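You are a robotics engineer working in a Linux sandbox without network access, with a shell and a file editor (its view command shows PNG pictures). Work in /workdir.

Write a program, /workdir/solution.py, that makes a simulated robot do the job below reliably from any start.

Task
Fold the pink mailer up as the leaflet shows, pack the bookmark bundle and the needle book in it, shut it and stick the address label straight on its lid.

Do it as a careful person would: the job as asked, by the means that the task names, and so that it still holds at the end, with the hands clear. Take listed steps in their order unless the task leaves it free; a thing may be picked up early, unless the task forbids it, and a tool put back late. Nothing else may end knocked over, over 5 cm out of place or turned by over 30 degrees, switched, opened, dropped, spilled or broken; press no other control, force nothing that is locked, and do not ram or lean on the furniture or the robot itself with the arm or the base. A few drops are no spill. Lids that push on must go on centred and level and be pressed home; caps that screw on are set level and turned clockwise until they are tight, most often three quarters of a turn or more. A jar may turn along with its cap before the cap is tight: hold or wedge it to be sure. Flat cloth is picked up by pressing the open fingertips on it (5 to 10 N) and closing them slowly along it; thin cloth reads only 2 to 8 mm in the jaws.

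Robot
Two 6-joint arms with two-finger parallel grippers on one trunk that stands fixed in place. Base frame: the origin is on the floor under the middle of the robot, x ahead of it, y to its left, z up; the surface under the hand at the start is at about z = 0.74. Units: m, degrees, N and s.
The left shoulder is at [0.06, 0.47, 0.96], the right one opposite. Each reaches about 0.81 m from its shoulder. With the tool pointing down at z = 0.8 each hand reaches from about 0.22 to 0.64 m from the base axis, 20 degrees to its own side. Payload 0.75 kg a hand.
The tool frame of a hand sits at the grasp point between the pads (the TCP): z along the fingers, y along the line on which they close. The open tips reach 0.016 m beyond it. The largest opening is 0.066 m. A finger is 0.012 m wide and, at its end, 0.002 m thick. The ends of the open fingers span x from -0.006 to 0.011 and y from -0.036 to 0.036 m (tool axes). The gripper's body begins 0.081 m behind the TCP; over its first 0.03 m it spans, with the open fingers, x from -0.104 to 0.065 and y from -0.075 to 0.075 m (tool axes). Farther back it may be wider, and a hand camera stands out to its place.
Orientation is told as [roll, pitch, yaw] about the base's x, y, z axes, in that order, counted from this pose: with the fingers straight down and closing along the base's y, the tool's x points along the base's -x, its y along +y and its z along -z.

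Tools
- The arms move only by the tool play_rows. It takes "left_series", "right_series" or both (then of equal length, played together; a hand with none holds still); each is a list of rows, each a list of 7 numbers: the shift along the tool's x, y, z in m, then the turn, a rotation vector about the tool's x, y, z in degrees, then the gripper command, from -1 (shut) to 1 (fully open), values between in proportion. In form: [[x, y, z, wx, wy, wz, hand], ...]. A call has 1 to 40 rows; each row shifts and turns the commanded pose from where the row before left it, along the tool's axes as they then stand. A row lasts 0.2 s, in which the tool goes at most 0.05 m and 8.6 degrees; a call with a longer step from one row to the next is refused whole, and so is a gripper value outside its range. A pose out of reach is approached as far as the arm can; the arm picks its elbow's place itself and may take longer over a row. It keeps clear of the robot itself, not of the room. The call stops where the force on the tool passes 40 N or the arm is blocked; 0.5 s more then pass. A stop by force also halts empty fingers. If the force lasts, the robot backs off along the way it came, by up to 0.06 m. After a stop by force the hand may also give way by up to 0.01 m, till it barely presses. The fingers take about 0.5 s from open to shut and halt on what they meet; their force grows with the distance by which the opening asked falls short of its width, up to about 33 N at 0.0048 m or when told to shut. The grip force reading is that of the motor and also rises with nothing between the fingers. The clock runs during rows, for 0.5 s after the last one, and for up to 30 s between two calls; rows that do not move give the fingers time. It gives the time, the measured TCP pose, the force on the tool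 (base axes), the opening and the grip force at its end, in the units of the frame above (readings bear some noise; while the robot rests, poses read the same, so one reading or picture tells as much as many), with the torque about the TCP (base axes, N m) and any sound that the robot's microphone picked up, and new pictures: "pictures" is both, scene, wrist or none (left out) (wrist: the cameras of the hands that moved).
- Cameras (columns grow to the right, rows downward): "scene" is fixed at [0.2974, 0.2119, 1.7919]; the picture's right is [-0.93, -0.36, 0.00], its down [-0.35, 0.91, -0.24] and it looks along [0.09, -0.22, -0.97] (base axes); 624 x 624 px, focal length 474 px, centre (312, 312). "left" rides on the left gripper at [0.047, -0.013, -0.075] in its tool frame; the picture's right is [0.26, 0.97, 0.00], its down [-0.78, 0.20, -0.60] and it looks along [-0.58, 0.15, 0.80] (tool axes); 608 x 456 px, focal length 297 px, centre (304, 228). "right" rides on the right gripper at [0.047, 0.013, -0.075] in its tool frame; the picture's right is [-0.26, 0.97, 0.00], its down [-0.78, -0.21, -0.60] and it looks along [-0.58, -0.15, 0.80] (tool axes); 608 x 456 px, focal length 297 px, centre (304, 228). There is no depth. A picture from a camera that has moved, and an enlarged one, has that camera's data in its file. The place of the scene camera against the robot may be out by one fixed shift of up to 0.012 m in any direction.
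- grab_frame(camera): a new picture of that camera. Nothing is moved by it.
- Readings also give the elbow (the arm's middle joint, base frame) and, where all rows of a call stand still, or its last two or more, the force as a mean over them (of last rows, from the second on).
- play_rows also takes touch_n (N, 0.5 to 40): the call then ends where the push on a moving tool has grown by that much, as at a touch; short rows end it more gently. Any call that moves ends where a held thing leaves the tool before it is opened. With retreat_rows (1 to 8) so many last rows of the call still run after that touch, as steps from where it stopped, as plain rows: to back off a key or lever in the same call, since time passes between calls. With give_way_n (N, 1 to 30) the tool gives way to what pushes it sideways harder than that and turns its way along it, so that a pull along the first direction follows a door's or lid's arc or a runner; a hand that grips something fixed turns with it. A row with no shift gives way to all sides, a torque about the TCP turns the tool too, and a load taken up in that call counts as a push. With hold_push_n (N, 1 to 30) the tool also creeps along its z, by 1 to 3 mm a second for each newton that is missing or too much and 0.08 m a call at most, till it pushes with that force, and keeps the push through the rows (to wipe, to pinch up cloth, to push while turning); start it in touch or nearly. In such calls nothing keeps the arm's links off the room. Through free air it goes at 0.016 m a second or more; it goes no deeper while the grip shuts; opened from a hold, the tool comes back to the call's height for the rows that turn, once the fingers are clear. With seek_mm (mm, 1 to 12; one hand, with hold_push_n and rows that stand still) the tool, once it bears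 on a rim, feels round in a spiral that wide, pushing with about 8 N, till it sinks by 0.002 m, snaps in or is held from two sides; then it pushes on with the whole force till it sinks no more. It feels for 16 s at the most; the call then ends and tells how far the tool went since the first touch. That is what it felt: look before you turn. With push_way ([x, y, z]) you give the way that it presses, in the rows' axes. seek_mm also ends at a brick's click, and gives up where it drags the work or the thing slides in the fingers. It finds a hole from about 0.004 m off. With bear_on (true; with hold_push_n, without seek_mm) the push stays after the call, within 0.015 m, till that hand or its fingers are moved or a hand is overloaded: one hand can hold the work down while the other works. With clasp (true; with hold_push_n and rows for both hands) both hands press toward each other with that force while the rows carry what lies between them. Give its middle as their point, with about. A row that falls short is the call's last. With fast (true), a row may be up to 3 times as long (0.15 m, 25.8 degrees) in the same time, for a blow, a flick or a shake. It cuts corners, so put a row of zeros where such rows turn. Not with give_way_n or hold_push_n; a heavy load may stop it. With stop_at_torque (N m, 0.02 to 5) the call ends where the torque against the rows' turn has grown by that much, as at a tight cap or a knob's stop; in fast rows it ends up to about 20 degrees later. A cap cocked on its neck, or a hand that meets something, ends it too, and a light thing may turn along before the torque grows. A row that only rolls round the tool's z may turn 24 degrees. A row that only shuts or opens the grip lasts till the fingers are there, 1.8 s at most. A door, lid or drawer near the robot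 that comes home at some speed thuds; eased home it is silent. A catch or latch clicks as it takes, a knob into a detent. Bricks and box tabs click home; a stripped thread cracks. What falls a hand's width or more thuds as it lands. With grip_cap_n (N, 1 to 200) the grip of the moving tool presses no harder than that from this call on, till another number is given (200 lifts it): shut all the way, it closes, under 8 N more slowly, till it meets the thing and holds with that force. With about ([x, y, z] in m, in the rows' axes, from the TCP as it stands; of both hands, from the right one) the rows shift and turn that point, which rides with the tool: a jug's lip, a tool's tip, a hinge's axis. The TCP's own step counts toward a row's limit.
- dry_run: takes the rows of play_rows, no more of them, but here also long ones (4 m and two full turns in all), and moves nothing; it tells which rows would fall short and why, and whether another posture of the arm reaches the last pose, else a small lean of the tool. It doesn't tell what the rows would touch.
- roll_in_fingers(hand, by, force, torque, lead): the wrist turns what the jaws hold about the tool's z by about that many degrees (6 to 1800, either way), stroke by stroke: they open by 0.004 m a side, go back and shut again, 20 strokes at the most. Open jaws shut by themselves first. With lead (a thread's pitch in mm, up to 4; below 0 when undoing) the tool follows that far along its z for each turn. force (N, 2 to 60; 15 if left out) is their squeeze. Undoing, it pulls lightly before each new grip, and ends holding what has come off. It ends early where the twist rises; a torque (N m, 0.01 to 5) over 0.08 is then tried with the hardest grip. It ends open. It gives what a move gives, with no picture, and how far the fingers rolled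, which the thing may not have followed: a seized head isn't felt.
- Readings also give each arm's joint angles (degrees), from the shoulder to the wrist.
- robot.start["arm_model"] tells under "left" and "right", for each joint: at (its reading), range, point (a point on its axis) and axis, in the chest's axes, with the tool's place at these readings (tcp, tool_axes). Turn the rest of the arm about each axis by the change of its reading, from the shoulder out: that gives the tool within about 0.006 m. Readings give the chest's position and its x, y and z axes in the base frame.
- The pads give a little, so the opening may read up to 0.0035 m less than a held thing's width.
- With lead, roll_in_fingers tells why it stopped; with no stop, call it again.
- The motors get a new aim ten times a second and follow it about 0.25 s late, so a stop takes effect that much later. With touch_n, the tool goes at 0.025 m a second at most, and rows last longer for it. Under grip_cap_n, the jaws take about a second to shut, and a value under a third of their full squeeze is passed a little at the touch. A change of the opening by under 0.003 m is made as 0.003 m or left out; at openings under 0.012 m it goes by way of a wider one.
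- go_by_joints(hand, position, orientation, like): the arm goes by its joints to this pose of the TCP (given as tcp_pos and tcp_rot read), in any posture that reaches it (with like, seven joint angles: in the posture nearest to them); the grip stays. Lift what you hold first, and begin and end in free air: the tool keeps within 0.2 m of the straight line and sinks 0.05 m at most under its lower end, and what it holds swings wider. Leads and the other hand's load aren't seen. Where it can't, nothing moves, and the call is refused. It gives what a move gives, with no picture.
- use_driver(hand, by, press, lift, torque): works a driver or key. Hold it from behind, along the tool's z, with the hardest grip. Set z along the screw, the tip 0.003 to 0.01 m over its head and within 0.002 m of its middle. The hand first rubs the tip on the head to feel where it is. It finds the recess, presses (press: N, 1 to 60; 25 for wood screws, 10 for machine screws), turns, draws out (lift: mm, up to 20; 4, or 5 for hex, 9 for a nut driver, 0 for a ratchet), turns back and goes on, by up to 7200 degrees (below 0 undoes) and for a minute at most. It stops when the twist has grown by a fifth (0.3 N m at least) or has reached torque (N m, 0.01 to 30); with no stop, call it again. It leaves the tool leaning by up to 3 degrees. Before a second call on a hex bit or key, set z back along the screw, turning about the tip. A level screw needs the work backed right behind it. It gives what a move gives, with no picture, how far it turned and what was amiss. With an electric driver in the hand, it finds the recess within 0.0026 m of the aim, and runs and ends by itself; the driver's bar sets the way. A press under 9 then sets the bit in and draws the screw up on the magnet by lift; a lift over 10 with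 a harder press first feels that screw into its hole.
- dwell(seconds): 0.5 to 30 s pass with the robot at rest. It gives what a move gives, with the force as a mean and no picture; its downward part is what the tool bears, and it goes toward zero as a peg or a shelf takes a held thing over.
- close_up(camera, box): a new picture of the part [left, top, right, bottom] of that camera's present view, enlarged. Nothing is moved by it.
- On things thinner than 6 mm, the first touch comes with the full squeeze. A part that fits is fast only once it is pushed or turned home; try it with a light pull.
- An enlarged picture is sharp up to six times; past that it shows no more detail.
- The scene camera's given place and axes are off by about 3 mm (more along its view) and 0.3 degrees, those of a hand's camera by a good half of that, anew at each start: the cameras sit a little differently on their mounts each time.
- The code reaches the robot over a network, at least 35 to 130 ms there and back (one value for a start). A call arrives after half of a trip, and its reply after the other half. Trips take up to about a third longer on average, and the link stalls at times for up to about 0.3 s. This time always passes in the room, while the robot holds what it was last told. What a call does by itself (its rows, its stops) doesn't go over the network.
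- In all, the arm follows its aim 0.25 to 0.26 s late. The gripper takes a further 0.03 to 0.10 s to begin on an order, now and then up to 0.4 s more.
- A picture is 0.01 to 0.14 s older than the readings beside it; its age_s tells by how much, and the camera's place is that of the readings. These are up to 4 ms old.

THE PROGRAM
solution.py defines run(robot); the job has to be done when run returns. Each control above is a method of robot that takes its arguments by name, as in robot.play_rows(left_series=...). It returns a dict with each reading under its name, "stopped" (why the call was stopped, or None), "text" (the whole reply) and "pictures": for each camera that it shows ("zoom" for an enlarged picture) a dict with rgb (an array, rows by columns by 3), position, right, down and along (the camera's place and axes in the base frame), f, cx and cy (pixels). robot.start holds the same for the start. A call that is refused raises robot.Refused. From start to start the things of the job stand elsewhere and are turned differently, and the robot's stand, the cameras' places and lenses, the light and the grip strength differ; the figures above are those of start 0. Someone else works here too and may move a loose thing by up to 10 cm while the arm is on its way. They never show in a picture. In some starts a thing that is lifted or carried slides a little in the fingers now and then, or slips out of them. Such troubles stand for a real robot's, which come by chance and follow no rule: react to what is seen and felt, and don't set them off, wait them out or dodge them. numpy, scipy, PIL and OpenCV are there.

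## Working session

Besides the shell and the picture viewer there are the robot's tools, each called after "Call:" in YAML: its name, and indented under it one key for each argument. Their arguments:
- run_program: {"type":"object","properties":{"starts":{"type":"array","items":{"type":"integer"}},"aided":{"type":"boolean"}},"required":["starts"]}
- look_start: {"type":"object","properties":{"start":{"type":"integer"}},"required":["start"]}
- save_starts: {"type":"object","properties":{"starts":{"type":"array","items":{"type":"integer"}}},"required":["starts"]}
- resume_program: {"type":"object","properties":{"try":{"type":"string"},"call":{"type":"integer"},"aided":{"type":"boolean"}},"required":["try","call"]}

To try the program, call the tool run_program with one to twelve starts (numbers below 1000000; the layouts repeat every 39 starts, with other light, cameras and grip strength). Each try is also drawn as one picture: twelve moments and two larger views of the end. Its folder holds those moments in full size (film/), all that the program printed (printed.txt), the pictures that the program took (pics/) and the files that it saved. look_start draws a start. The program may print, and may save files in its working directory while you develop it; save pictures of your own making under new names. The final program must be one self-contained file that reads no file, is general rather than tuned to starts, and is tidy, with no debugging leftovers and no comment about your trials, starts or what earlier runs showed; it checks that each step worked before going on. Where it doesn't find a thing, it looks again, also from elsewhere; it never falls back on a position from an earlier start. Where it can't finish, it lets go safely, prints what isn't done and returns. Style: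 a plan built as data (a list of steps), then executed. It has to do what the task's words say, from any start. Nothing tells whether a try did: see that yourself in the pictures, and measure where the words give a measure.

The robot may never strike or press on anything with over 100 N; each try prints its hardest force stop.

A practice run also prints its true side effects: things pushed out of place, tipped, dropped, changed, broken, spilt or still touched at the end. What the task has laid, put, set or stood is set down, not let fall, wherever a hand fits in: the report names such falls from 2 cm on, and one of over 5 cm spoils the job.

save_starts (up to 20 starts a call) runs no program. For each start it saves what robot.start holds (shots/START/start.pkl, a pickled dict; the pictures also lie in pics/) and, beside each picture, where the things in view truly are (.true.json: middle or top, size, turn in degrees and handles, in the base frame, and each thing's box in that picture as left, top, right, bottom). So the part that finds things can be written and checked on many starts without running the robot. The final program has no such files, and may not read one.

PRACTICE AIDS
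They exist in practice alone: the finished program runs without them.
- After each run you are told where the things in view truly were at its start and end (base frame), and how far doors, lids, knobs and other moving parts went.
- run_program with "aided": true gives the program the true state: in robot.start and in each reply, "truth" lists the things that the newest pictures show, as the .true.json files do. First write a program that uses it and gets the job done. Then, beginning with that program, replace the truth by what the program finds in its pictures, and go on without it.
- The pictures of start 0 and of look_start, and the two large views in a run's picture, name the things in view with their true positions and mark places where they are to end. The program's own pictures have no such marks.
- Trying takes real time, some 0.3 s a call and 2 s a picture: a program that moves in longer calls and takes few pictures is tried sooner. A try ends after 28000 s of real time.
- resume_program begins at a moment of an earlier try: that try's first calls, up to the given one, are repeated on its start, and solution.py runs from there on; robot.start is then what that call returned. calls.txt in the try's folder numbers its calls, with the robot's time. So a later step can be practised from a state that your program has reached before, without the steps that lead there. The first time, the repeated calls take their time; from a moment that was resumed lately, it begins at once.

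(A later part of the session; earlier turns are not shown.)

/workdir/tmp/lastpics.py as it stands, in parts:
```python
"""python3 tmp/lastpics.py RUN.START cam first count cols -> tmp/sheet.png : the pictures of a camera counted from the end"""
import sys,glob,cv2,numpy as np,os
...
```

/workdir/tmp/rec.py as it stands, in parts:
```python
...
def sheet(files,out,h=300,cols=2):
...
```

```bash
cd /workdir && cat build.py; cat tr.sh; tail -75 runs/107_start174/calls.txt | cut -c1-150
```

```text
"""python3 build.py [truth] [quiet] [resume=RUN:STEP] [stop=N] [tries=N] [extra=file] -> dev version of solution.py"""
import sys,glob,pickle,os
o=dict(a.split('=') if '=' in a else (a,1) for a in sys.argv[1:])
s=''.join(open(f).read() for f in sorted(glob.glob('/workdir/src/[a-h]*_*.py')))
if 'truth' in o: s+=open('/workdir/dev/truth.py').read()
if 'extra' in o: s+=open(o['extra']).read()
s+=open('/workdir/src/i_plan.py').read()+open('/workdir/dev/hook.py').read()
if 'truth' not in o and os.path.exists('/workdir/dev/spy.py'): s+=open('/workdir/dev/spy.py').read()
if 'after' in o: s+=open(o['after']).read()
R=None
if 'resume' in o:
    run,step=o['resume'].split(':'); run=os.path.basename(glob.glob(f"/workdir/runs/{int(run.split(chr(46))[0]):03d}_start"+(run.split(chr(46))[1] if chr(46) in run else "*"))[0]); R=(run,int(step))
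    print('resume',run,'call',pickle.load(open('/workdir/runs/%s/step%02d.pkl'%R,'rb'))['rig']['n'])
s+=f"RESUME={R}; STOP={o.get('stop',99)}; VERBOSE={'quiet' not in o}; TRIES={o.get('tries','TRIES')}; AIDED=False\n"
compile(s,'solution.py','exec'); open(o.get('out','/workdir/solution.py'),'w').write(s)
# sh tr.sh RUN : troubles of each start
for d in /workdir/runs/$1_start*; do echo "=== ${d##*/} $(tail -1 $d/log.txt | cut -c1-30) $(grep -c . $d/printed.txt)"; awk '/ == /{step=$4} /tight|NOTE|TROUBLE|stop:|unsettled|astray|unsure|NOT DONE/ && !/held thing/ {k=step $3 $4; if($3=="NOTE")k=step; if(k!=last)print "  step" step, substr($0,1,125); last=k}' $d/log.txt; done
814 1126.3 s play_rows
815 1127.2 s play_rows
816 1127.3 s grab_frame
817 1127.4 s close_up
818 1127.5 s grab_frame
819 1127.6 s close_up
820 1127.8 s grab_frame
821 1129.2 s play_rows
822 1130.2 s play_rows
823 1130.2 s close_up
824 1130.3 s grab_frame
825 1131.3 s play_rows
826 1135.1 s play_rows
827 1135.1 s close_up
828 1135.2 s grab_frame
829 1135.4 s close_up
830 1135.5 s grab_frame
831 1135.6 s close_up
832 1135.7 s grab_frame
833 1138.4 s play_rows
834 1139.4 s play_rows
835 1139.4 s close_up
836 1139.5 s grab_frame
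837 1140.4 s play_rows
838 1144.2 s play_rows
839 1144.2 s close_up
840 1144.3 s grab_frame
841 1144.5 s close_up
842 1144.6 s grab_frame
843 1146.2 s play_rows
844 1154.3 s play_rows
845 1157.9 s play_rows
846 1161.5 s play_rows
847 1165.2 s play_rows
848 1169.7 s play_rows
849 1172.0 s play_rows
850 1173.4 s play_rows
851 1174.8 s play_rows
852 1176.1 s play_rows
853 1177.5 s play_rows
854 1179.2 s play_rows
855 1180.6 s play_rows
856 1184.9 s play_rows
857 1186.1 s go_by_joints
858 1189.3 s play_rows
859 1190.9 s play_rows
860 1193.8 s play_rows
861 1194.8 s play_rows
862 1194.8 s grab_frame
863 1194.9 s close_up
864 1195.0 s grab_frame
865 1195.1 s grab_frame
866 1195.3 s close_up
867 1195.4 s grab_frame
868 1196.5 s play_rows
869 1200.1 s play_rows
870 1203.7 s play_rows
871 1207.4 s play_rows
872 1211.0 s play_rows
873 1214.7 s play_rows
874 1218.5 s play_rows
875 1222.1 s play_rows
876 1225.6 s play_rows
877 1229.4 s play_rows
878 1231.6 s play_rows
879 1233.1 s play_rows
880 1236.9 s play_rows
881 1237.9 s play_rows
882 1237.9 s grab_frame
883 1238.0 s close_up
884 1238.3 s grab_frame
885 1238.4 s grab_frame
886 1238.6 s close_up
887 1238.7 s grab_frame
888 1242.0 s play_rows
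```

```bash
cd /workdir && sed -n 790,815p runs/107_start174/calls.txt | tr '\n' ';'; echo; ls runs/107_start174/pics | grep png | sort -n | tail -42 | tr '\n' ' '; for d in runs/107_start*; do echo $d $(tac $d/calls.txt | head -100 | awk '{print $4}' | uniq -c | awk '{printf "%s%s ", $1, substr($2,1,1)}' | cut -c1-150); done; cat dev/spy.py; cat dev/hook.py
```

```text
790 1092.2 s grab_frame;791 1092.3 s close_up;792 1092.4 s grab_frame;793 1092.5 s grab_frame;794 1095.7 s play_rows;795 1095.8 s close_up;796 1095.9 s grab_frame;797 1096.0 s grab_frame;798 1096.1 s close_up;799 1096.2 s grab_frame;800 1098.4 s play_rows;801 1101.9 s play_rows;802 1103.1 s go_by_joints;803 1105.0 s play_rows;804 1106.1 s play_rows;805 1106.1 s grab_frame;806 1108.2 s play_rows;807 1110.9 s play_rows;808 1112.3 s play_rows;809 1114.0 s play_rows;810 1117.6 s play_rows;811 1118.5 s play_rows;812 1119.5 s play_rows;813 1125.3 s play_rows;814 1126.3 s play_rows;815 1127.2 s play_rows;
841_right.png 844_left.png 845_zoom.png 846_left.png 847_right.png 849_zoom.png 850_left.png 851_right.png 852_zoom.png 853_right.png 860_right.png 871_left.png 872_zoom.png 873_left.png 874_zoom.png 875_left.png 878_zoom.png 879_left.png 882_zoom.png 883_left.png 884_zoom.png 885_left.png 886_zoom.png 887_left.png 890_zoom.png 891_left.png 894_zoom.png 895_left.png 896_zoom.png 897_left.png 918_left.png 919_zoom.png 920_left.png 921_right.png 922_zoom.png 923_left.png 939_left.png 940_zoom.png 941_left.png 942_right.png 943_zoom.png 944_left.png runs/107_start174 1p 1g 1c 2g 1c 1g 14p 1g 1c 2g 1c 1g 4p 1g 14p 1g 1c 1g 1c 2p 1g 1c 2p 1g 1c 1g 1c 1g 1c 2p 1g 1c 2p 1g 1c 1g 1c 1g 10p 1g 2p 1g 2p 1g 1c 2g 1c 1p 2g
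runs/107_start175 1p 1g 1c 2g 1c 1g 14p 1g 1c 2g 1c 1g 5p 1g 14p 1g 1c 1g 1c 2p 1g 1c 2p 1g 1c 1g 1c 1g 9p 1g 2p 1g 2p 1g 1c 2g 1c 1p 2g 1c 1g 2p 2g 1c 7p 1g
runs/107_start177 1p 1g 1c 2g 1c 1g 15p 1g 1c 2g 1c 1g 4p 1g 14p 1g 1c 1g 1c 2p 1g 1c 2p 1g 1c 1g 1c 1g 10p 1g 2p 1g 2p 1g 1c 2g 1c 1p 2g 1c 1g 2p 2g 1c 7p
runs/107_start178 1p 1g 1c 2g 1c 1g 14p 1g 1c 2g 1c 1g 17p 1g 1c 1g 1c 2p 1g 1c 2p 1g 1c 1g 1c 1g 8p 1g 3p 1g 1c 2g 1c 1p 2g 1c 1g 2p 2g 1c 7p 2g 1c 3p 1g
runs/107_start180 1p 1g 1c 2g 1c 1g 14p 1g 1c 2g 1c 1g 4p 1g 14p 1g 1c 1g 1c 2p 1g 1c 2p 1g 1c 1g 1c 1g 9p 1g 2p 1g 2p 1g 1c 2g 1c 1p 2g 1c 1g 2p 2g 1c 7p 2g
runs/107_start181 1p 1g 1c 2g 1c 1g 14p 1g 1c 2g 1c 1g 17p 1g 1c 1g 1c 2p 1g 1c 2p 1g 1c 1g 1c 1g 1c 2p 1g 1c 2p 1g 1c 1g 1c 1g 12p 1g 3p 1g 1c 2g 1c 1p 2g 1c 1g 2p 1g
runs/107_start183 1p 1g 1c 2g 1c 1g 14p 1g 1c 2g 1c 1g 6p 1g 14p 1g 1c 1g 1c 2p 1g 1c 2p 1g 1c 1g 1c 1g 8p 1g 2p 1g 2p 1g 1c 2g 1c 1p 2g 1c 1g 2p 2g 1c 7p 1g
runs/107_start184 1p 1g 1c 2g 1c 1g 15p 1g 1c 2g 1c 1g 4p 1g 14p 1g 1c 1g 1c 2p 1g 1c 2p 1g 1c 1g 1c 1g 9p 1g 2p 1g 2p 1g 1c 2g 1c 1p 2g 1c 1g 2p 2g 1c 7p 1g
runs/107_start186 1p 1g 1c 2g 1c 1g 15p 1g 1c 2g 1c 1g 3p 1g 3p 1g 13p 1g 2p 1g 1c 1g 1c 2p 1g 1c 2p 1g 1c 1g 1c 1g 9p 1g 2p 1g 2p 1g 1c 2g 1c 1p 2g 1c 1g 2p 2g 1c 3p
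runs/107_start187 1p 1g 1c 2g 1c 1g 14p 1g 1c 2g 1c 1g 4p 1g 14p 1g 1c 1g 1c 2p 1g 1c 2p 1g 1c 1g 1c 1g 8p 1g 2p 1g 2p 1g 1c 2g 1c 1p 2g 1c 1g 2p 2g 1c 7p 2g 1c
runs/107_start189 1p 1g 1c 2g 1c 1g 15p 1g 1c 2g 1c 1g 4p 1g 14p 1g 1c 1g 1c 2p 1g 1c 2p 1g 1c 1g 1c 1g 9p 1g 2p 1g 2p 1g 1c 2g 1c 1p 2g 1c 1g 2p 2g 1c 7p 1g
runs/107_start190 1p 1g 1c 2g 1c 1g 14p 1g 1c 2g 1c 1g 4p 1g 14p 1g 1c 1g 1c 2p 1g 1c 2p 1g 1c 1g 1c 1g 8p 1g 2p 1g 2p 1g 1c 2g 1c 1p 2g 1c 1g 2p 2g 1c 7p 2g 1c
# ---------------------------------------------------------------- dev: records what vision saw and compares it with the truth
_view_init=View.__init__
def _view_init2(s,picture,T,doubt): _view_init(s,picture,T,doubt); s.picture=picture
View.__init__=_view_init2
def keep(kind,views,**k):
    rig=RIG
    if rig is None or rig.robot is None: return
    rig.kept=getattr(rig,'kept',0)+1
    pickle.dump(dict(kind=kind,step=rig.step,n=rig.n,truth=dict(rig.fresh),views=[(dict(v.picture,rgb=cv2.imencode('.png',v.picture['rgb'],[cv2.IMWRITE_PNG_COMPRESSION,1])[1]),v.T,v.doubt) for v in views],**k),open(f'rec_{rig.n:04d}_{kind}.pkl','wb'))
_see,_look,_thing,_camera,_blank=see_mailer,look,search_thing,fit_camera,find_blank
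def see_mailer(views,M,folds,names,slack,pivot=0):
    keep('look',views,args=(M,dict(folds),names,slack,pivot)); fit=_see(views,M,folds,names,slack,pivot); rig=RIG
    if rig is None or rig.robot is None: return fit
    t=rig.fresh; f=true_folds(t); sg=np.sqrt(np.diag(fit.covariance))
    err='err'+diff(true_mailer(t),fit.mailer) if 'pink mailer' in t else ''
    dev('look',diff(M,fit.mailer),err,f'{fit.explained:.0f}/{fit.stray:.0f}',*[f'{ab(n)}={fit.folds[n]:.0f}/{f.get(n,999):.0f}(e{folds[n]:.0f},s{s:.0f})' for n,s in zip(NAMED[1:],sg[4:]) if n in names or abs(f.get(n,fit.folds[n])-fit.folds[n])>12 or abs(fit.folds[n]-folds[n])>12])
    return fit
def search_thing(views,name,T,extent,turn):
    keep('thing',views,args=(name,T,extent,turn)); F,seen=_thing(views,name,T,extent,turn)
    if RIG is None or RIG.robot is None: return F,seen
    x=RIG.fresh.get({'label':'address label','feeder':'address label','tray':'white order tray'}.get(name,name))
    if x: dev('thing',name,'err'+diff(true_pose(x),F),'z%.0f'%(x['centre'][2]*1000),x.get('tilt',''))
    return F,seen
def fit_camera(view,M,folds,doubt,start):
    keep(f'cal{getattr(RIG,"kept",0)}',[view],args=(M,dict(folds),doubt,start)); return _camera(view,M,folds,doubt,start)
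# ---------------------------------------------------------------- dev: logging, truth, recording, resume
import pickle,time,os
FAKE=False; RIG=None; LOG=None
NAMES={'front':'front wall','back':'back wall','lid':'lid','tuck':'tuck flap'}
for s_,n_ in(('R','right'),('L','left')):
    for a_,b_ in(('front ear','front ear'),('back ear','back ear'),('outer','outer wall'),('top','wall top'),('inner','inner wall'),('wing','lid wing')): NAMES[s_+' '+a_]=n_+' '+b_
_init,_call=Rig.__init__,Rig.call
def _init2(s,robot):
    global RIG; RIG=s; s.n=0; s.t=0; s.truth={}; s.fresh={}; s.step=''; _init(s,robot); s.truth={x['name']:x for x in robot.start.get('truth',[])}
def _call2(s,name,**k):
    s.n+=1; r=_call(s,name,**k); s.t=r.get('time_s',s.t)
    if name in('play_rows','dwell','go_by_joints'): s.fresh={}; s.last=r
    if r.get('pictures'): t={x['name']:x for x in r.get('truth',[])}; s.truth.update(t); s.fresh.update(t)
    if r.get('stopped'): dev('stop:',r['stopped'][:90])
    for l in r.get('text','').split('\n'):
        if 'heard' in l: dev(l[:80])
        elif l and name in('play_rows','go_by_joints','dwell') and not l.startswith(('left_','right_','chest','time_s','stopped','stops so')) and 'joints allow' not in l: dev('NOTE',len(k.get('left_series',k.get('right_series',[]))),l[:200])
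    return r
Rig.__init__,Rig.call=_init2,_call2
def ab(n): return ''.join(w[0] for w in n.split()).upper() if ' ' in n else n
def get_truth(rig,names):
    for cam in('scene','left','right'):
        if AIDED and not FAKE and not all(n in rig.fresh for n in names): rig.call('grab_frame',camera=cam)
    return rig.fresh if not FAKE else rig.truth
def true_folds(t): return {n:t['pink mailer '+v]['now'] for n,v in NAMES.items() if 'pink mailer '+v in t}
def true_pose(x): return shift(*np.array(x['centre'])*1000)@Rz(x['yaw'])
def true_mailer(t): x=t['pink mailer']; return on_table(x['centre'][0]*1000,x['centre'][1]*1000,x['yaw'])
def diff(A,B): D=inv(A)@B; return '(%.1f,%.1f,%.1f)'%(D[0,3],D[1,3],yaw_of(D))
def dev(*a,when=True,angles=None,force=None):
    global LOG
    if not when: return
    rig=RIG; line=' '.join(map(str,a))
    if angles and AIDED and VERBOSE and not FAKE:
        names=[angles] if isinstance(angles,str) else angles; f=true_folds(get_truth(rig,['pink mailer '+NAMES[n] for n in names]))
        line+=' '+' '.join(f'{ab(n)}={f[n]:.0f}' for n in names if n in f)
    if force and not FAKE:
        R=rig.mailer[:3,:3].T; line+=' lag%s F%s'%((R@rig.arm[force].lag()).round().astype(int),(R@rig.last[force+'_contact_force']).round().astype(int))
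    if FAKE: return rig.robot.note(line)
    LOG=LOG or open('log.txt','w'); LOG.write(f'{rig.n} {rig.t:.0f} {line}\n'); LOG.flush()
def state_of(rig): return dict(rig={n:v for n,v in rig.__dict__.items() if n not in('robot','arm')},arm={h:dict(a.__dict__) for h,a in rig.arm.items()})
def plain(x):
    if isinstance(x,Load): return ('Load',*x)
    return {k:plain(v) for k,v in x.items()} if isinstance(x,dict) else x
def restore(robot,d):
    global RIG
    rig=RIG=Rig.__new__(Rig); rig.locked=set(); rig.__dict__.update(d['rig']); rig.robot=robot; rig.arm={}
    for h in HANDS:
        a=rig.arm[h]=Arm.__new__(Arm); a.__dict__.update(d['arm'][h])
        a.usual_offset=getattr(a,'usual_offset',a.offset)
        if a.carries: a.carries=Load(*a.carries[1:])
    return rig
def packed(c): return dict(c,rgb=cv2.imencode('.png',c['rgb'])[1])
def record(rig,kind,pictures,**k):
    if FAKE: return
    d=state_of(rig); d['rig']=dict(d['rig'],scene=dict(rig.scene,rgb=None),last=None)
    pickle.dump(plain(dict(d,kind=kind,pictures={n:packed(c) for n,c in pictures.items()},**k)),open(f'rec_{rig.n:04d}_{kind}.pkl','wb'))
def run(robot):
    global AIDED
    AIDED='truth' in robot.start; first=0
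    if RESUME: rig=restore(robot,pickle.load(open('/workdir/runs/%s/step%02d.pkl'%RESUME,'rb'))); first=RESUME[1]
    else: rig=Rig(robot)
    t0=time.time()
    for number,step in list(enumerate(PLAN))[first:STOP]:
        rig.step=step.name; dev('==',number,step.name)
        if not FAKE: pickle.dump(plain(state_of(rig)),open('step%02d.pkl'%number,'wb'))
        if not carry_out(rig,step): print('FAILED',number,step.name); break
    else:
        if not FAKE: pickle.dump(plain(state_of(rig)),open('step%02d.pkl'%(number+1),'wb'))
    dev('== end')
    if not FAKE: print('calls',rig.n,'sim',round(rig.t),'real',round(time.time()-t0))
```

```bash
cd /workdir && grep -n "def lay_label" -B32 -A22 src/h_pack.py
```

```text
104-    start=under(0,50,-7)
105-    return [To(back(start.pose,30),50),start]+[under(share*pitch,width) for share,width in((0,50),(.25,40),(.5,28),(.75,16),(1,6),(1,0))]
106-def lay_way(M,grip,pitch=40):
107-    """The label comes down on its far edge, and then lies down flat up to the corner that is held."""
108-    return [M@LABEL_SPOT@shift(0,0,z)@tilted(pitch,y)@grip for z,y in((45,35),(20,35),(0,35),(0,HINGE))]
109-def peel_label(rig):
110-    h='right'; arm=rig.arm[h]
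111-    if arm.carries: return
112-    stand_clear(rig); look(rig); label=find_label(rig)
113-    def poses(grip,pitch): way=peel_way(label,grip,pitch); return [way[0].pose,way[1].pose,way[-1].pose,up(way[-1].pose,85),*lay_way(rig.mailer,grip)]
114-    def rate(option): return ease(rig,h,poses(corner_grip(*option[:2]),option[2]),touch='feeder')[0]
115-    rating,(swing,flip,pitch)=first_good([(swing,flip,pitch) for pitch in(50,55,45,60,40,65,35,70) for swing in(0,-20,20) for flip in(1,-1)],rate)
116-    dev('label plan',round(rating),swing,flip,pitch)
117-    grip=corner_grip(swing,flip); start=poses(grip,pitch)[0]; travel(rig,h,up(start,15),ease(rig,h,poses(grip,pitch),touch='feeder')[1],50,[start]); rig.settle(h)
118-    label=look_again(rig,h,'label',label,enough=.25); way=peel_way(label,grip,pitch); rig.move(h,*way[:2],speed=30,free=True); rig.move(h,*way[2:],Grip(0,4),speed=20)
119-    dev('label pinch',round(arm.opening,1)); arm.carries=Load('label',grip,label); rig.move(h,up(way[-1].pose,20),speed=30); rig.move(h,up(way[-1].pose,85))
120-def see_label(rig,expected,extent,turn):
121-    """The label's pose near the expected one, and how much of its outline is seen."""
122-    views=take_views(rig,around(expected,90),['left'])
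123-    return max((search_thing(views,name,expected,extent,turn) for name in('label','shaded label')),key=lambda found:found[1])
124-def label_is_held(rig):
125-    """Brings the label over the lid, where the other hand sees how it lies in the fingers."""
126-    h='right'; arm=rig.arm[h]
127-    if not arm.carries: return False
128-    way=lay_way(rig.mailer,arm.carries.grip); travel(rig,h,way[0]); rig.settle(h); expected=arm.tip()@inv(arm.carries.grip)@SAG
129-    peer(rig,'left',expected); label,seen=see_label(rig,expected,24,20); dev('label held',round(seen,2),diff(expected,label))
130-    if seen>.55: arm.carries=arm.carries._replace(grip=SAG@inv(label)@arm.tip())
131-    if seen<.3: arm.carries=None
132-    return arm.carries is not None
133-def lower_label(rig):
134-    h='right'; look(rig,slack=10); way=lay_way(rig.mailer,rig.arm[h].carries.grip); rig.move(h,*way[:2],free=True); rig.settle(h); look(rig)
135-    way=lay_way(rig.mailer,rig.arm[h].carries.grip); rig.move(h,way[1],free=True); rig.move(h,*way[2:],speed=20,wait=2)
136:def lay_label(rig):
137-    """Lays the label on the lid without pressing it; if it lies askew there, it is lifted and laid anew."""
138-    arm=rig.arm['right']; lower_label(rig)
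139-    for _ in range(2):
140-        look(rig); spot=rig.mailer@LABEL_SPOT; label,seen=see_label(rig,spot,16,10); length,angle=apart(spot,label); dev('label laid',round(seen,2),diff(spot,label))
141-        if seen<.55 or length<9 and angle<2.5: return
142-        arm.carries=arm.carries._replace(grip=inv(lay_way(rig.mailer,np.eye(4))[-1])@spot@inv(label)@arm.goal()); lower_label(rig)
143-def label_is_laid(rig):
144-    arm=rig.arm['right']; return apart(arm.tip(),lay_way(rig.mailer,arm.carries.grip)[-1])[0]<17
145-def dab(rig,points,force):
146-    """Presses on the lid at these points from the label's spot with the left fingertips, and stays on the last one."""
147-    h='left'; other=rig.arm['right']; busy=cKDTree(arm_points(other.h,other.q+other.offset,12))
148-    def poses(leaning): return [stand(rig.mailer@LABEL_SPOT,-1,(x,y,0),*leaning) for x,y in points]
149-    def rate(leaning): return ease(rig,h,[up(poses(leaning)[0],40),*poses(leaning)],busy,width=0)[0]
150-    rating,leaning=first_good([(tilt,azimuth,roll) for roll in(90,-90,0) for tilt in(20,28,35,44,10) for azimuth in(15,35,0,-30)],rate); dev('dab',round(rating),leaning)
151-    way=poses(leaning); let_go(rig,h); travel(rig,h,up(way[0],40),ease(rig,h,[up(way[0],40),*way])[1],0)
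152-    for T in way[:-1]: rig.move(h,up(T,12),T,Push(force),Grip(0,2),Push(0),up(T,12),speed=50)
153-    rig.move(h,up(way[-1],12),way[-1],Push(force+3),speed=50); rig.arm[h].holds='lid'
154-def leave_label(rig):
155-    """The glue clings to the lower finger, so the other hand sticks the label down while that one slides out."""
156-    h='right'; arm=rig.arm[h]
157-    if arm.carries:
158-        dab(rig,[(-30,23),(0,23),(30,23),(-30,0),(8,7)],9); T=lay_way(rig.mailer,arm.carries.grip)[-1]; T=T@shift(0,6*np.sign(T[2,1]),0)
```

```bash
cd /workdir && ls runs/107_start181/pics | grep png | sort -n | tail -30 | tr '\n' ' ' && python3 - <<'E'
import cv2,numpy as np
d='runs/107_start174/pics/'
out=[]
for n in ['873_left','872_zoom','885_left','884_zoom','897_left','896_zoom']:
    im=cv2.imread(d+n+'.png'); s=min(608/im.shape[1],456/im.shape[0]); im=cv2.resize(im,None,fx=s,fy=s); im=np.pad(im,((0,456-im.shape[0]),(0,608-im.shape[1]),(0,0))); cv2.putText(im,n,(4,16),0,.55,(0,255,255),2); out.append(im)
cv2.imwrite('tmp/sheet.png',np.vstack([np.hstack(out[i:i+2]) for i in (0,2,4)]))
E
```

```text
915_zoom.png 916_left.png 917_zoom.png 918_left.png 921_zoom.png 922_left.png 925_zoom.png 926_left.png 927_zoom.png 928_left.png 929_zoom.png 930_left.png 933_zoom.png 934_left.png 937_zoom.png 938_left.png 939_zoom.png 940_left.png 959_left.png 960_zoom.png 961_left.png 962_right.png 963_zoom.png 964_left.png 979_left.png 980_zoom.png 981_left.png 982_right.png 983_zoom.png 984_left.png 
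```

View /workdir/tmp/sheet.png

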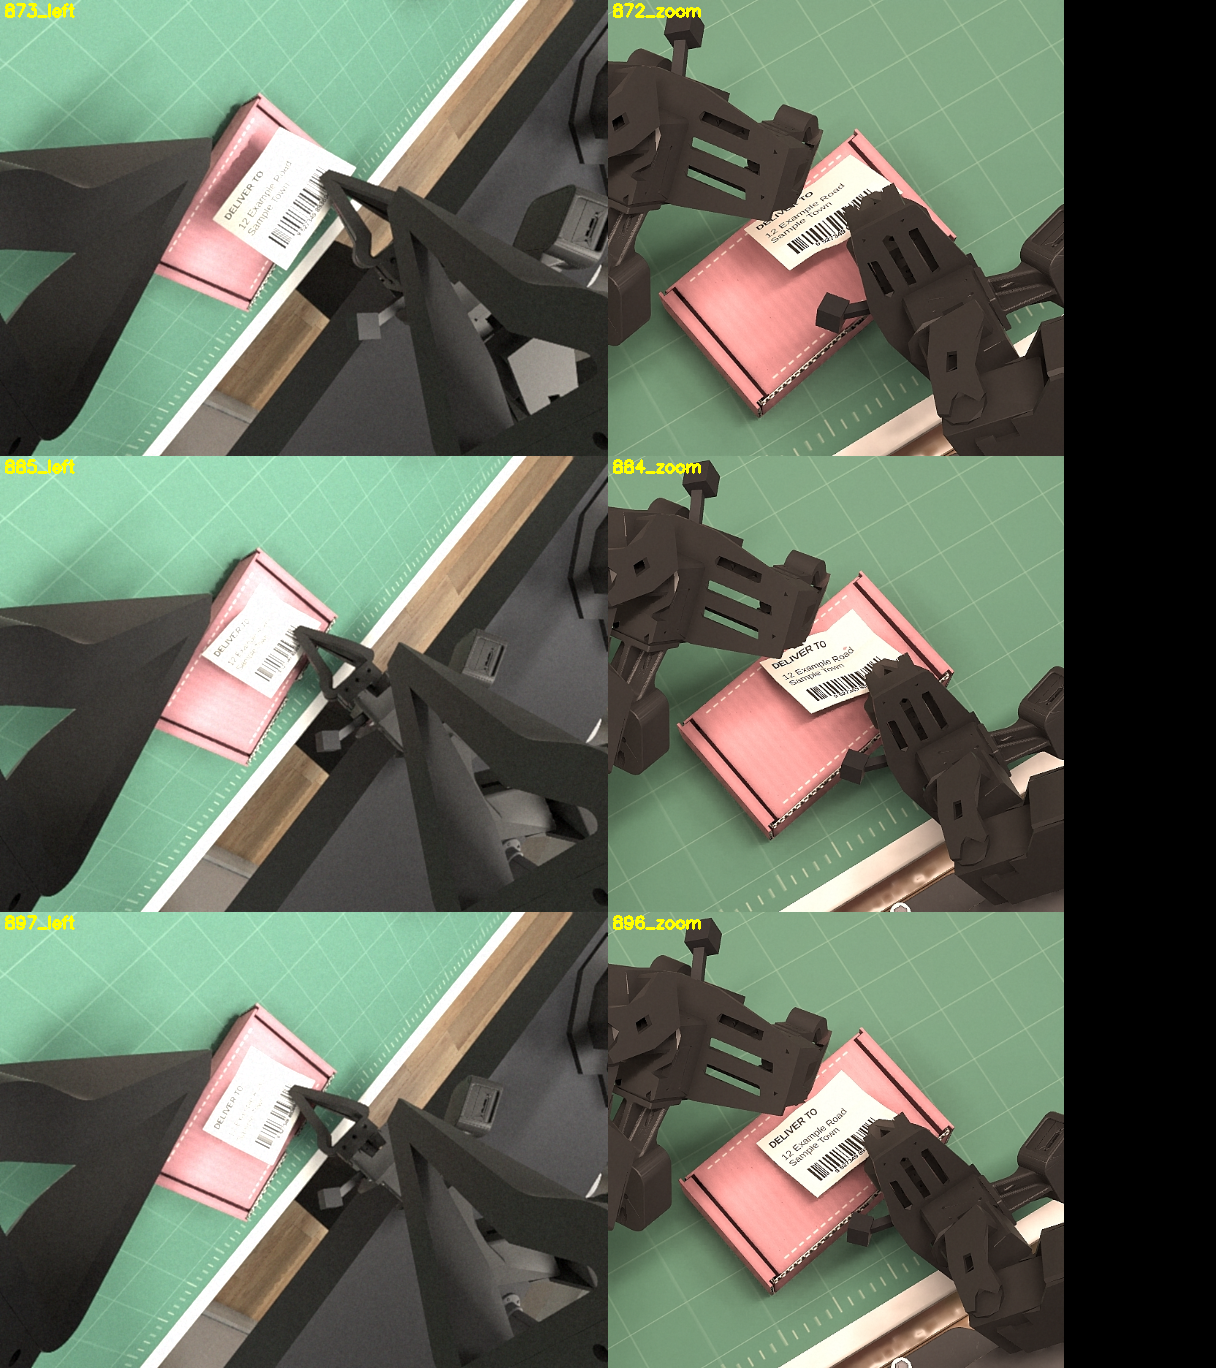

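```bash
cd /workdir && python3 build.py quiet
```

```text
(no output)
```

Call:
run_program:
  starts: [174,181,190]
  aided: true

```text
start 174: the program ran to its end; ended at 1241 s after 875 calls; force stops 0; side effects: none; picture: runs/108_start174/film.png
truly, at the start (base frame, m): pink mailer middle [0.384, -0.012, 0.741], turned -114.0 degrees; bookmark bundle middle [0.578, 0.332, 0.753], turned -114.0 degrees; pink mailer inside top [0.388, -0.013, 0.743], turned -114.0 degrees; needle book middle [0.484, 0.378, 0.753], turned -120.0 degrees; address label middle [0.388, -0.38, 0.815], turned -71.0 degrees; pink mailer left inner wall middle [0.459, 0.158, 0.741], turned to -0.0 degrees (shut 90.0, open 0.0); pink mailer left wall top middle [0.446, 0.129, 0.741], turned to -0.0 degrees (shut 90.0, open 0.0); pink mailer left front ear middle [0.356, 0.121, 0.741], turned to -0.0 degrees (shut 90.0, open 0.0); pink mailer left outer wall middle [0.433, 0.098, 0.741], turned to -0.0 degrees (shut 90.0, open 0.0); pink mailer right front ear middle [0.267, -0.08, 0.741], turned to -0.0 degrees (shut 90.0, open 0.0); pink mailer left back ear middle [0.501, 0.057, 0.741], turned to 0.0 degrees (shut 90.0, open 0.0); pink mailer right outer wall middle [0.335, -0.122, 0.741], turned to -0.0 degrees (shut 90.0, open 0.0); pink mailer right wall top middle [0.322, -0.152, 0.741], turned to -0.0 degrees (shut 90.0, open 0.0); pink mailer front wall middle [0.31, 0.021, 0.741], turned to 0.0 degrees (shut 90.0, open 0.0); white order tray middle [0.529, 0.356, 0.746], turned -116.0 degrees; pink mailer right inner wall middle [0.309, -0.181, 0.741], turned to -0.0 degrees (shut 90.0, open 0.0)
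truly, at the end (base frame, m): pink mailer middle [0.334, 0.049, 0.741], turned -84.0 degrees; address label middle [0.338, 0.026, 0.8], turned -84.0 degrees; label feeder middle [0.434, -0.364, 0.777], turned -71.0 degrees; pink mailer left wall top middle [0.326, 0.136, 0.8], turned to 93.1 degrees (shut 90.0, open 0.0); white order tray middle [0.529, 0.356, 0.746], turned -116.0 degrees; pink mailer left outer wall middle [0.325, 0.139, 0.771], turned to 89.5 degrees (shut 90.0, open 0.0); pink mailer left front ear middle [0.296, 0.133, 0.77], turned to 89.4 degrees (shut 90.0, open 0.0); pink mailer left inner wall middle [0.326, 0.132, 0.771], turned to 86.2 degrees (shut 90.0, open 0.0); pink mailer left lid wing middle [0.328, 0.126, 0.777], turned to 94.7 degrees (shut 90.0, open 0.0); pink mailer lid middle [0.335, 0.049, 0.798], turned to 91.5 degrees (shut 90.0, open 0.0); pink mailer right wall top middle [0.343, -0.038, 0.8], turned to 93.3 degrees (shut 90.0, open 0.0); pink mailer back wall middle [0.385, 0.054, 0.771], turned to 91.2 degrees (shut 90.0, open 0.0); pink mailer tuck flap middle [0.286, 0.044, 0.77], turned to 88.1 degrees (shut 90.0, open 0.0); pink mailer front wall middle [0.283, 0.044, 0.771], turned to 89.3 degrees (shut 90.0, open 0.0); pink mailer right front ear middle [0.314, -0.041, 0.77], turned to 89.4 degrees (shut 90.0, open 0.0); pink mailer right outer wall middle [0.343, -0.042, 0.771], turned to 89.5 degrees (shut 90.0, open 0.0)
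truly, parts that move: pink mailer left inner wall turns from 90 (shut) to 0 (open) degrees: -0 at the start, -0 to 115.5 on the way, 86.2 at the end; pink mailer left wall top turns from 90 (shut) to 0 (open) degrees: -0 at the start, -0.8 to 98.4 on the way, 93.1 at the end; pink mailer left front ear turns from 90 (shut) to 0 (open) degrees: -0 at the start, -37.2 to 166.2 on the way, 89.4 at the end; pink mailer left outer wall turns from 90 (shut) to 0 (open) degrees: -0 at the start, -5.8 to 90.6 on the way, 89.5 at the end; pink mailer right front ear turns from 90 (shut) to 0 (open) degrees: -0 at the start, -36.1 to 161.5 on the way, 89.4 at the end; pink mailer left back ear turns from 90 (shut) to 0 (open) degrees: 0 at the start, -63.7 to 163.1 on the way, 89.5 at the end; pink mailer right outer wall turns from 90 (shut) to 0 (open) degrees: -0 at the start, -5.9 to 90.6 on the way, 89.5 at the end; pink mailer right wall top turns from 90 (shut) to 0 (open) degrees: -0 at the start, -0.3 to 98.9 on the way, 93.3 at the end
calls 875 sim 1241 real 1010

start 181: the program ran to its end; ended at 1330 s after 940 calls; force stops 0; side effects: none; picture: runs/108_start181/film.png
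truly, at the start (base frame, m): pink mailer middle [0.267, 0.012, 0.741], turned -87.0 degrees; bookmark bundle middle [0.43, 0.296, 0.753], turned -137.0 degrees; pink mailer inside top [0.271, 0.012, 0.743], turned -87.0 degrees; needle book middle [0.361, 0.375, 0.753], turned -143.0 degrees; address label middle [0.308, -0.376, 0.815], turned -118.0 degrees; pink mailer left back ear middle [0.341, 0.126, 0.741], turned to 0.0 degrees (shut 90.0, open 0.0); pink mailer left inner wall middle [0.257, 0.197, 0.741], turned to -0.0 degrees (shut 90.0, open 0.0); pink mailer left wall top middle [0.259, 0.165, 0.741], turned to -0.0 degrees (shut 90.0, open 0.0); pink mailer left lid wing middle [0.422, 0.121, 0.741], turned to 0.0 degrees (shut 90.0, open 0.0); white order tray middle [0.394, 0.337, 0.746], turned -139.0 degrees; pink mailer left outer wall middle [0.261, 0.132, 0.741], turned to -0.0 degrees (shut 90.0, open 0.0); pink mailer right back ear middle [0.352, -0.094, 0.741], turned to 0.0 degrees (shut 90.0, open 0.0); pink mailer back wall middle [0.348, 0.016, 0.741], turned to -0.0 degrees (shut 90.0, open 0.0); pink mailer right lid wing middle [0.433, -0.081, 0.741], turned to 0.0 degrees (shut 90.0, open 0.0); pink mailer right outer wall middle [0.273, -0.109, 0.741], turned to -0.0 degrees (shut 90.0, open 0.0); pink mailer lid middle [0.427, 0.02, 0.741], turned to -0.0 degrees (shut 90.0, open 0.0)
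truly, at the end (base frame, m): pink mailer middle [0.357, 0.029, 0.741], turned -77.0 degrees; address label middle [0.355, 0.01, 0.8], turned -81.0 degrees; label feeder middle [0.35, -0.399, 0.777], turned -118.0 degrees; white order tray middle [0.394, 0.337, 0.746], turned -139.0 degrees; pink mailer left wall top middle [0.337, 0.115, 0.8], turned to 92.1 degrees (shut 90.0, open 0.0); pink mailer left outer wall middle [0.336, 0.118, 0.771], turned to 89.5 degrees (shut 90.0, open 0.0); pink mailer left inner wall middle [0.338, 0.111, 0.772], turned to 87.2 degrees (shut 90.0, open 0.0); pink mailer left front ear middle [0.308, 0.108, 0.77], turned to 89.4 degrees (shut 90.0, open 0.0); pink mailer left lid wing middle [0.34, 0.106, 0.777], turned to 94.0 degrees (shut 90.0, open 0.0); yellow t-shirt middle [0.501, -0.629, 0.78], its own corners (two of the hem, then the upper outer ends) [[0.487, -0.66, 0.751], [0.497, -0.602, 0.747], [0.471, -0.544, 0.746], [0.554, -0.68, 0.746]], the middle of its top edge [0.504, -0.587, 0.791], 17% lying open; pink mailer right wall top middle [0.377, -0.056, 0.8], turned to 93.4 degrees (shut 90.0, open 0.0); pink mailer right front ear middle [0.348, -0.063, 0.77], turned to 89.4 degrees (shut 90.0, open 0.0); pink mailer right outer wall middle [0.377, -0.059, 0.771], turned to 89.5 degrees (shut 90.0, open 0.0); pink mailer right inner wall middle [0.376, -0.052, 0.771], turned to 85.9 degrees (shut 90.0, open 0.0); pink mailer right lid wing middle [0.376, -0.047, 0.777], turned to 92.3 degrees (shut 90.0, open 0.0); pink mailer lid middle [0.357, 0.029, 0.798], turned to 91.5 degrees (shut 90.0, open 0.0)
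truly, parts that move: pink mailer left back ear turns from 90 (shut) to 0 (open) degrees: 0 at the start, -53.9 to 157.7 on the way, 89.5 at the end; pink mailer left inner wall turns from 90 (shut) to 0 (open) degrees: -0 at the start, -0 to 113.7 on the way, 87.2 at the end; pink mailer left wall top turns from 90 (shut) to 0 (open) degrees: -0 at the start, -0.5 to 93.7 on the way, 92.1 at the end; pink mailer left lid wing turns from 90 (shut) to 0 (open) degrees: 0 at the start, -1.8 to 160.4 on the way, 94 at the end; pink mailer left outer wall turns from 90 (shut) to 0 (open) degrees: -0 at the start, -6 to 90.6 on the way, 89.5 at the end; pink mailer right back ear turns from 90 (shut) to 0 (open) degrees: 0 at the start, -53.9 to 162.7 on the way, 89.5 at the end; pink mailer back wall turns from 90 (shut) to 0 (open) degrees: -0 at the start, -0.1 to 153.5 on the way, 91.1 at the end; pink mailer right lid wing turns from 90 (shut) to 0 (open) degrees: 0 at the start, 0 to 160.1 on the way, 92.3 at the end
calls 940 sim 1330 real 1054

start 190: the program ran to its end; ended at 1349 s after 932 calls; force stops 0; side effects: none; picture: runs/108_start190/film.png
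truly, at the start (base frame, m): pink mailer middle [0.318, 0.169, 0.741], turned -65.0 degrees; bookmark bundle middle [0.437, 0.457, 0.753], turned -114.0 degrees; pink mailer inside top [0.321, 0.171, 0.743], turned -65.0 degrees; needle book middle [0.343, 0.504, 0.753], turned -120.0 degrees; address label middle [0.359, -0.224, 0.815], turned -106.0 degrees; pink mailer right front ear middle [0.293, 0.035, 0.741], turned to -0.0 degrees (shut 90.0, open 0.0); pink mailer right outer wall middle [0.369, 0.06, 0.741], turned to -0.0 degrees (shut 90.0, open 0.0); pink mailer right wall top middle [0.383, 0.03, 0.741], turned to -0.0 degrees (shut 90.0, open 0.0); pink mailer front wall middle [0.245, 0.134, 0.741], turned to 0.0 degrees (shut 90.0, open 0.0); pink mailer right inner wall middle [0.397, 0.001, 0.741], turned to -0.0 degrees (shut 90.0, open 0.0); pink mailer right back ear middle [0.437, 0.104, 0.741], turned to 0.0 degrees (shut 90.0, open 0.0); pink mailer back wall middle [0.391, 0.204, 0.741], turned to -0.0 degrees (shut 90.0, open 0.0); pink mailer left front ear middle [0.198, 0.234, 0.741], turned to -0.0 degrees (shut 90.0, open 0.0); pink mailer left outer wall middle [0.266, 0.278, 0.741], turned to -0.0 degrees (shut 90.0, open 0.0); pink mailer right lid wing middle [0.506, 0.147, 0.741], turned to 0.0 degrees (shut 90.0, open 0.0); label feeder middle [0.405, -0.237, 0.777], turned -106.0 degrees
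truly, at the end (base frame, m): address label middle [0.386, 0.029, 0.8], turned -80.0 degrees; white order tray middle [0.388, 0.482, 0.746], turned -116.0 degrees; label feeder middle [0.405, -0.238, 0.777], turned -105.0 degrees; yellow t-shirt middle [0.55, -0.48, 0.78], its own corners (two of the hem, then the upper outer ends) [[0.537, -0.51, 0.751], [0.546, -0.452, 0.747], [0.521, -0.394, 0.746], [0.604, -0.53, 0.746]], the middle of its top edge [0.554, -0.437, 0.791], 17% lying open; pink mailer left wall top middle [0.37, 0.135, 0.8], turned to 93.2 degrees (shut 90.0, open 0.0); pink mailer left outer wall middle [0.369, 0.138, 0.771], turned to 89.5 degrees (shut 90.0, open 0.0); pink mailer left front ear middle [0.341, 0.129, 0.77], turned to 89.5 degrees (shut 90.0, open 0.0); pink mailer left inner wall middle [0.37, 0.131, 0.771], turned to 86.0 degrees (shut 90.0, open 0.0); pink mailer left lid wing middle [0.372, 0.126, 0.777], turned to 92.9 degrees (shut 90.0, open 0.0); pink mailer lid middle [0.385, 0.048, 0.798], turned to 91.5 degrees (shut 90.0, open 0.0); pink mailer front wall middle [0.334, 0.039, 0.771], turned to 89.3 degrees (shut 90.0, open 0.0); pink mailer tuck flap middle [0.337, 0.04, 0.77], turned to 88.1 degrees (shut 90.0, open 0.0); pink mailer back wall middle [0.435, 0.057, 0.771], turned to 91.2 degrees (shut 90.0, open 0.0); cream sewing basket middle [0.652, -0.472, 0.767], turned -90.0 degrees; pink mailer right front ear middle [0.371, -0.043, 0.77], turned to 89.4 degrees (shut 90.0, open 0.0); pink mailer right wall top middle [0.4, -0.038, 0.8], turned to 93.5 degrees (shut 90.0, open 0.0)
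truly, parts that move: pink mailer right front ear turns from 90 (shut) to 0 (open) degrees: -0 at the start, -31.8 to 159.8 on the way, 89.4 at the end; pink mailer right outer wall turns from 90 (shut) to 0 (open) degrees: -0 at the start, -6.6 to 90.6 on the way, 89.5 at the end; pink mailer right wall top turns from 90 (shut) to 0 (open) degrees: -0 at the start, -0.4 to 98.4 on the way, 93.5 at the end; pink mailer front wall turns from 90 (shut) to 0 (open) degrees: 0 at the start, 0 to 147.8 on the way, 89.3 at the end; pink mailer right inner wall turns from 90 (shut) to 0 (open) degrees: -0 at the start, -0.2 to 112.4 on the way, 85.7 at the end; pink mailer right back ear turns from 90 (shut) to 0 (open) degrees: 0 at the start, -57 to 166 on the way, 89.5 at the end; pink mailer back wall turns from 90 (shut) to 0 (open) degrees: -0 at the start, -0.1 to 154.4 on the way, 91.2 at the end; pink mailer left front ear turns from 90 (shut) to 0 (open) degrees: -0 at the start, -33.8 to 163.7 on the way, 89.5 at the end
calls 932 sim 1349 real 1109
```

```bash
cd /workdir && sh tr.sh 108; for s in 174 181 190; do echo "#### $s"; sed -n '/== 20 /,$p' runs/108_start$s/log.txt | grep -v ' look' | cut -c1-170; done; echo; sed -n '/== 1 /,/== 3 /p' runs/108_start190/log.txt | cut -c1-200
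```

```text
=== 108_start174 875 1241 == end 1
  step22 838 1178 NOTE 6 right hand out of reach, approached as far as the arm can: row 2 (row 2: the arm would meet the robot's body;
=== 108_start181 940 1330 == end 1
=== 108_start190 932 1349 == end 1
  step9 485 712 tight way right -1
  step11 529 778 tight way right -8
#### 174
790 1105 == 20 peel the label off its feeder
796 1109 thing feeder err(-0.5,-6.9,-0.6) z815 0
796 1109 find feeder 0.74
796 1109 label plan 6 20 1 40
799 1116 by joints [ 0.2  0.4 -0.1 -2.1  0.6  2.5]
802 1121 thing label err(-1.3,-5.8,-0.3) z815 0
802 1121 again label 0.62 1 0
804 1126 label pinch 0.0
809 1136 peer left 24
814 1140 thing label err(0.2,-5.1,-1.6) z864 46
814 1140 label held 0.9 (-3.2,-1.4,-0.7)
814 1140 == 21 lay the label on the lid
826 1148 thing label err(2.2,-5.8,-0.1) z809 4
826 1148 label laid 0.92 (3.0,1.0,0.4)
826 1148 == 22 let go of the label
826 1148 dab 3 (44, 35, 90)
838 1178 NOTE 6 right hand out of reach, approached as far as the arm can: row 2 (row 2: the arm would meet the robot's body; short by 0.003 m and 0.0 degrees)
839 1179 NOTE 4 right hand out of reach, approached as far as the arm can: row 1 (row 1: the arm would meet the robot's body; short by 0.004 m and 0.0 degrees)
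840 1179 NOTE 3 right hand out of reach, approached as far as the arm can: row 1 (row 1: the arm would meet the robot's body; short by 0.004 m and 0.0 degrees)
844 1185 by joints [ 0.1  1.7 -0.   0.6 -0.3 -0.5]
846 1190 peer left 24
854 1194 thing label err(1.4,-5.5,0.2) z800 3
854 1194 label on 1.0 (3.3,0.7,-0.3)
854 1194 == 23 rub the label down
854 1194 dab 16 (20, 15, 90)
866 1232 peer left 24
874 1237 thing label err(1.6,-5.2,-1.2) z800 3
874 1237 label on 1.0 (3.6,0.7,-0.4)
874 1237 == 24 take the hands away
875 1241 == end
#### 181
848 1184 == 20 peel the label off its feeder
854 1187 thing feeder err(-3.0,-0.2,-0.3) z815 0
854 1187 find feeder 0.64
854 1187 label plan 16 -20 -1 60
858 1194 thing label err(-2.0,1.0,-0.2) z815 0
858 1194 again label 0.98 2 0
860 1199 label pinch 0.0
866 1209 peer left 24
872 1217 thing label err(0.3,17.7,-0.2) z870 33
872 1217 label held 0.72 (0.9,22.6,0.5)
872 1217 == 21 lay the label on the lid
884 1225 thing label err(-0.7,0.3,-0.5) z819 24
884 1225 label laid 0.65 (-1.3,-19.8,-0.8)
896 1235 thing label err(-1.2,-0.9,-0.6) z819 25
896 1235 label laid 0.62 (-0.4,-1.7,0.2)
896 1235 == 22 let go of the label
896 1235 dab 2 (44, 35, 90)
911 1276 peer left 24
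919 1280 thing label err(-1.1,1.3,0.2) z800 3
919 1280 label on 1.0 (-1.2,-7.6,-3.9)
919 1280 == 23 rub the label down
919 1280 dab 16 (20, 15, 90)
931 1320 peer left 24
939 1326 thing label err(-1.2,2.2,0.3) z800 3
939 1326 label on 1.0 (-1.2,-7.6,-3.8)
939 1326 == 24 take the hands away
940 1330 == end
#### 190
850 1215 == 20 peel the label off its feeder
856 1219 thing feeder err(-3.8,-1.8,0.1) z815 0
856 1219 find feeder 0.77
856 1219 label plan 16 0 1 50
859 1226 by joints [-0.3  0.2 -0.   0.2  0.5 -0. ]
862 1230 thing label err(-0.1,-0.2,-0.6) z815 0
862 1230 again label 0.45 4 1
864 1234 label pinch 0.0
868 1241 peer left 24
874 1248 thing label err(-1.4,3.5,-0.9) z868 46
874 1248 label held 0.9 (0.3,3.6,-1.3)
874 1248 == 21 lay the label on the lid
886 1255 thing label err(-1.1,-0.4,0.5) z813 12
886 1255 label laid 0.85 (-0.3,-1.2,-0.6)
886 1255 == 22 let go of the label
886 1255 dab 5 (44, 35, 90)
901 1292 by joints [ 0.   1.6  0.   0.9 -0.2 -1.2]
903 1297 peer left 24
911 1302 thing label err(-2.8,1.4,-0.8) z800 3
911 1302 label on 1.0 (-0.1,-3.0,-0.7)
911 1302 == 23 rub the label down
911 1302 dab 16 (20, 15, 90)
923 1340 peer left 24
931 1344 thing label err(-2.1,2.0,-0.9) z800 3
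931 1344 label on 1.0 (-0.4,-3.0,-0.8)
931 1344 == 24 take the hands away
932 1349 == end

25 31 == 1 raise the back wall
28 31 look (-0.0,0.1,-0.0) err(-2.5,1.8,0.2) 1936/36 back=-1/-0(e-1,s1) lid=1/-0(e1,s1)
31 31 look (-0.0,-0.0,0.0) err(-2.5,1.8,0.2) 1980/28
31 31 place 18 [305.  80.] -80
31 31 spot left 16 ((170, 0, 3), 15, 80, 90)
37 42 look (0.0,-0.2,0.0) err(-2.5,1.6,0.3) 1515/36
38 44 hold left lag[0 0 0] F[ 0  2 12]
38 44 spot right 16 ((120, 0, 3), 15, -45, 0)
47 54 look (0.5,-0.1,0.0) err(-2.0,1.5,0.3) 1350/57
48 56 hold right lag[-2  0  0] F[-8 11  8]
49 60 dragged left lag[ 1 -4  1] F[-14  -7  16]
49 60 dragged right lag[-5  2  0] F[-8  6  9]
54 63 look (-9.3,9.6,1.9) err(-2.6,1.4,-0.1) 1468/32
54 63 place 18 [305.  80.] -80
56 71 spot left 16 ((170, 0, 3), 15, 45, 0)
62 77 look (0.0,-0.0,0.0) err(-2.6,1.4,-0.1) 1502/32
63 80 hold left lag[0 0 0] F[ 1 -1 13]
63 80 spot right 16 ((170, 0, 3), 15, 80, -90)
70 88 look (0.3,-0.1,-0.0) err(-2.3,1.3,-0.1) 1480/34
71 90 hold right lag[0 0 0] F[ 1 -2 10]
72 92 dragged left lag[ 4 -3  0] F[-4  6 18]
72 92 dragged right lag[0 1 0] F[-10  13   8]
77 95 look (-3.5,3.7,0.2) err(-2.9,1.5,0.2) 1630/39
78 102 spot right 16 ((10, -5, 3), 35, -55, 0)
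83 108 look (-0.0,0.2,0.0) err(-2.9,1.7,0.2) 1522/26 LW=0/0(e-1,s2)
84 110 lag [-1.3  0.5 -0. ]
85 113 pinch L wing 56.8
86 116 pried 55.0 lag[ 0 -2  0] F[-11  -9  21]
91 119 look (0.3,-0.6,0.1) err(-3.6,1.3,0.3) 1381/25 LW=10/10(e4,s2)
100 132 look (0.2,-0.2,-0.0) err(-3.4,1.0,0.3) 1863/51
101 134 hold right lag[-2  0  0] F[0 0 9]
104 134 look (0.2,-0.1,0.0) err(-3.2,1.0,0.3) 1827/52
107 138 push 0 -0.4 lag[0 0 0] F[-3 -6  5]
108 139 push 0 -0.1 lag[ 3 -1  0] F[-6 -7  4]
109 141 push 2 2.8 lag[ 6 -2  3] F[-7 -6  5]
110 143 push 15 2.0 lag[ 2 -5 -2] F[1 4 2]
111 145 push 30 1.6 lag[ 2 -6 -4] F[-2 -2  4]
112 148 push 45 1.3 lag[ 1 -3 -4] F[-1  3 -8]
113 149 push 60 -0.0 lag[ 0 -1 -5] F[  3  11 -10]
114 151 push 74 -1.2 lag[-1  1 -3] F[ 2 11 -9]
114 151 lifted
115 153 push 56 -2.5 lag[-1  4 -1] F[-3 -6  2]
116 155 push 40 -1.1 lag[ 1 -1  1] F[2 2 3]
119 155 look (-0.5,-3.3,1.4) err(-2.9,1.7,-0.2) 1440/46
123 158 look (0.1,0.2,0.0) err(-2.8,1.9,-0.2) 1470/41 back=29/30(e37,s1) lid=2/999(e1,s1)
123 158 == 2 stand the back wall up
126 158 look (0.1,-0.1,-0.0) err(-2.8,1.7,-0.2) 1463/37 back=29/30(e29,s1) lid=2/999(e2,s1)
129 158 look (-0.1,0.0,-0.0) err(-2.8,1.8,-0.3) 1472/38
129 158 place 13 [370.  80.] -90
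132 176 spot left 16 ((170, 0, 3), 15, 45, 0)
138 183 look (-0.5,0.3,0.0) err(-3.3,2.1,-0.2) 1253/16
139 185 hold left lag[1 1 0] F[ 0 -1 13]
139 185 spot right 16 ((170, 0, 3), 15, 80, -90)
145 194 look (0.4,-0.0,0.0) err(-3.1,1.1,-0.2) 1256/34
146 196 hold right lag[1 0 0] F[-1  3 11]
147 199 dragged left lag[-3 -2  0] F[ -3 -11  15]
147 199 dragged right lag[ 1 -3  0] F[ 1 -3 11]
152 202 look (0.2,-4.1,1.4) err(-2.8,1.0,-0.6) 1600/40
158 216 look (-0.1,-0.3,0.0) err(-3.0,0.7,-0.6) 1764/12
159 219 hold right lag[-1 -1  2] F[-13   5  14]
162 219 look (0.2,0.1,-0.0) err(-2.7,0.9,-0.6) 1731/14
165 224 by joints [-0.3  0.2  1.   0.7  0.4 -0.5]
171 230 look (-0.2,-0.1,-0.0) err(-2.9,0.8,-0.6) 1497/27 back=25/27(e25,s1)
173 235 push 30 -1.8 lag[-3  5  0] F[  4  11 -10]
174 237 push 45 -3.0 lag[-1  3 -3] F[-2 -5  5]
175 238 push 60 -3.0 lag[ 1  1 -1] F[ 3 13 -8]
176 240 push 74 -3.0 lag[ 1  1 -2] F[ 2 13 -8]
177 242 push 88 -3.0 lag[ 1  2 -1] F[ 2 12 -7]
178 243 push 103 -3.0 lag[1 3 0] F[ 1 12 -7]
179 245 push 119 -3.0 lag[0 2 0] F[ 4 12 -5]
180 246 push 130 -0.8 lag[ 0 -2 -2] F[-1 -1 13]
181 248 push 141 2.0 lag[ 0 -3 -2] F[1 4 4]
182 250 push 150 7.0 lag[ 0 -5 -6] F[ 0  1 13]
183 251 push 157 7.0 lag[ 0 -5 -6] F[-3  1 19]
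184 252 push 158 7.0 lag[ 0 -4 -6] F[ 2 11 18]
184 252 overfolded
185 282 held
186 286 push 125 -3.0 lag[-1  8  3] F[2 3 3]
187 288 push 91 -1.3 lag[ 2 -3 -2] F[-2 -7  4]
190 288 look (0.5,-1.6,0.6) err(-2.4,0.2,-0.0) 1354/40
194 292 look (-0.0,0.1,0.0) err(-2.4,0.3,-0.0) 1504/28 back=89/89(e91,s1) lid=-33/-32(e-33,s1)
194 292 == 3 raise the front wall
```

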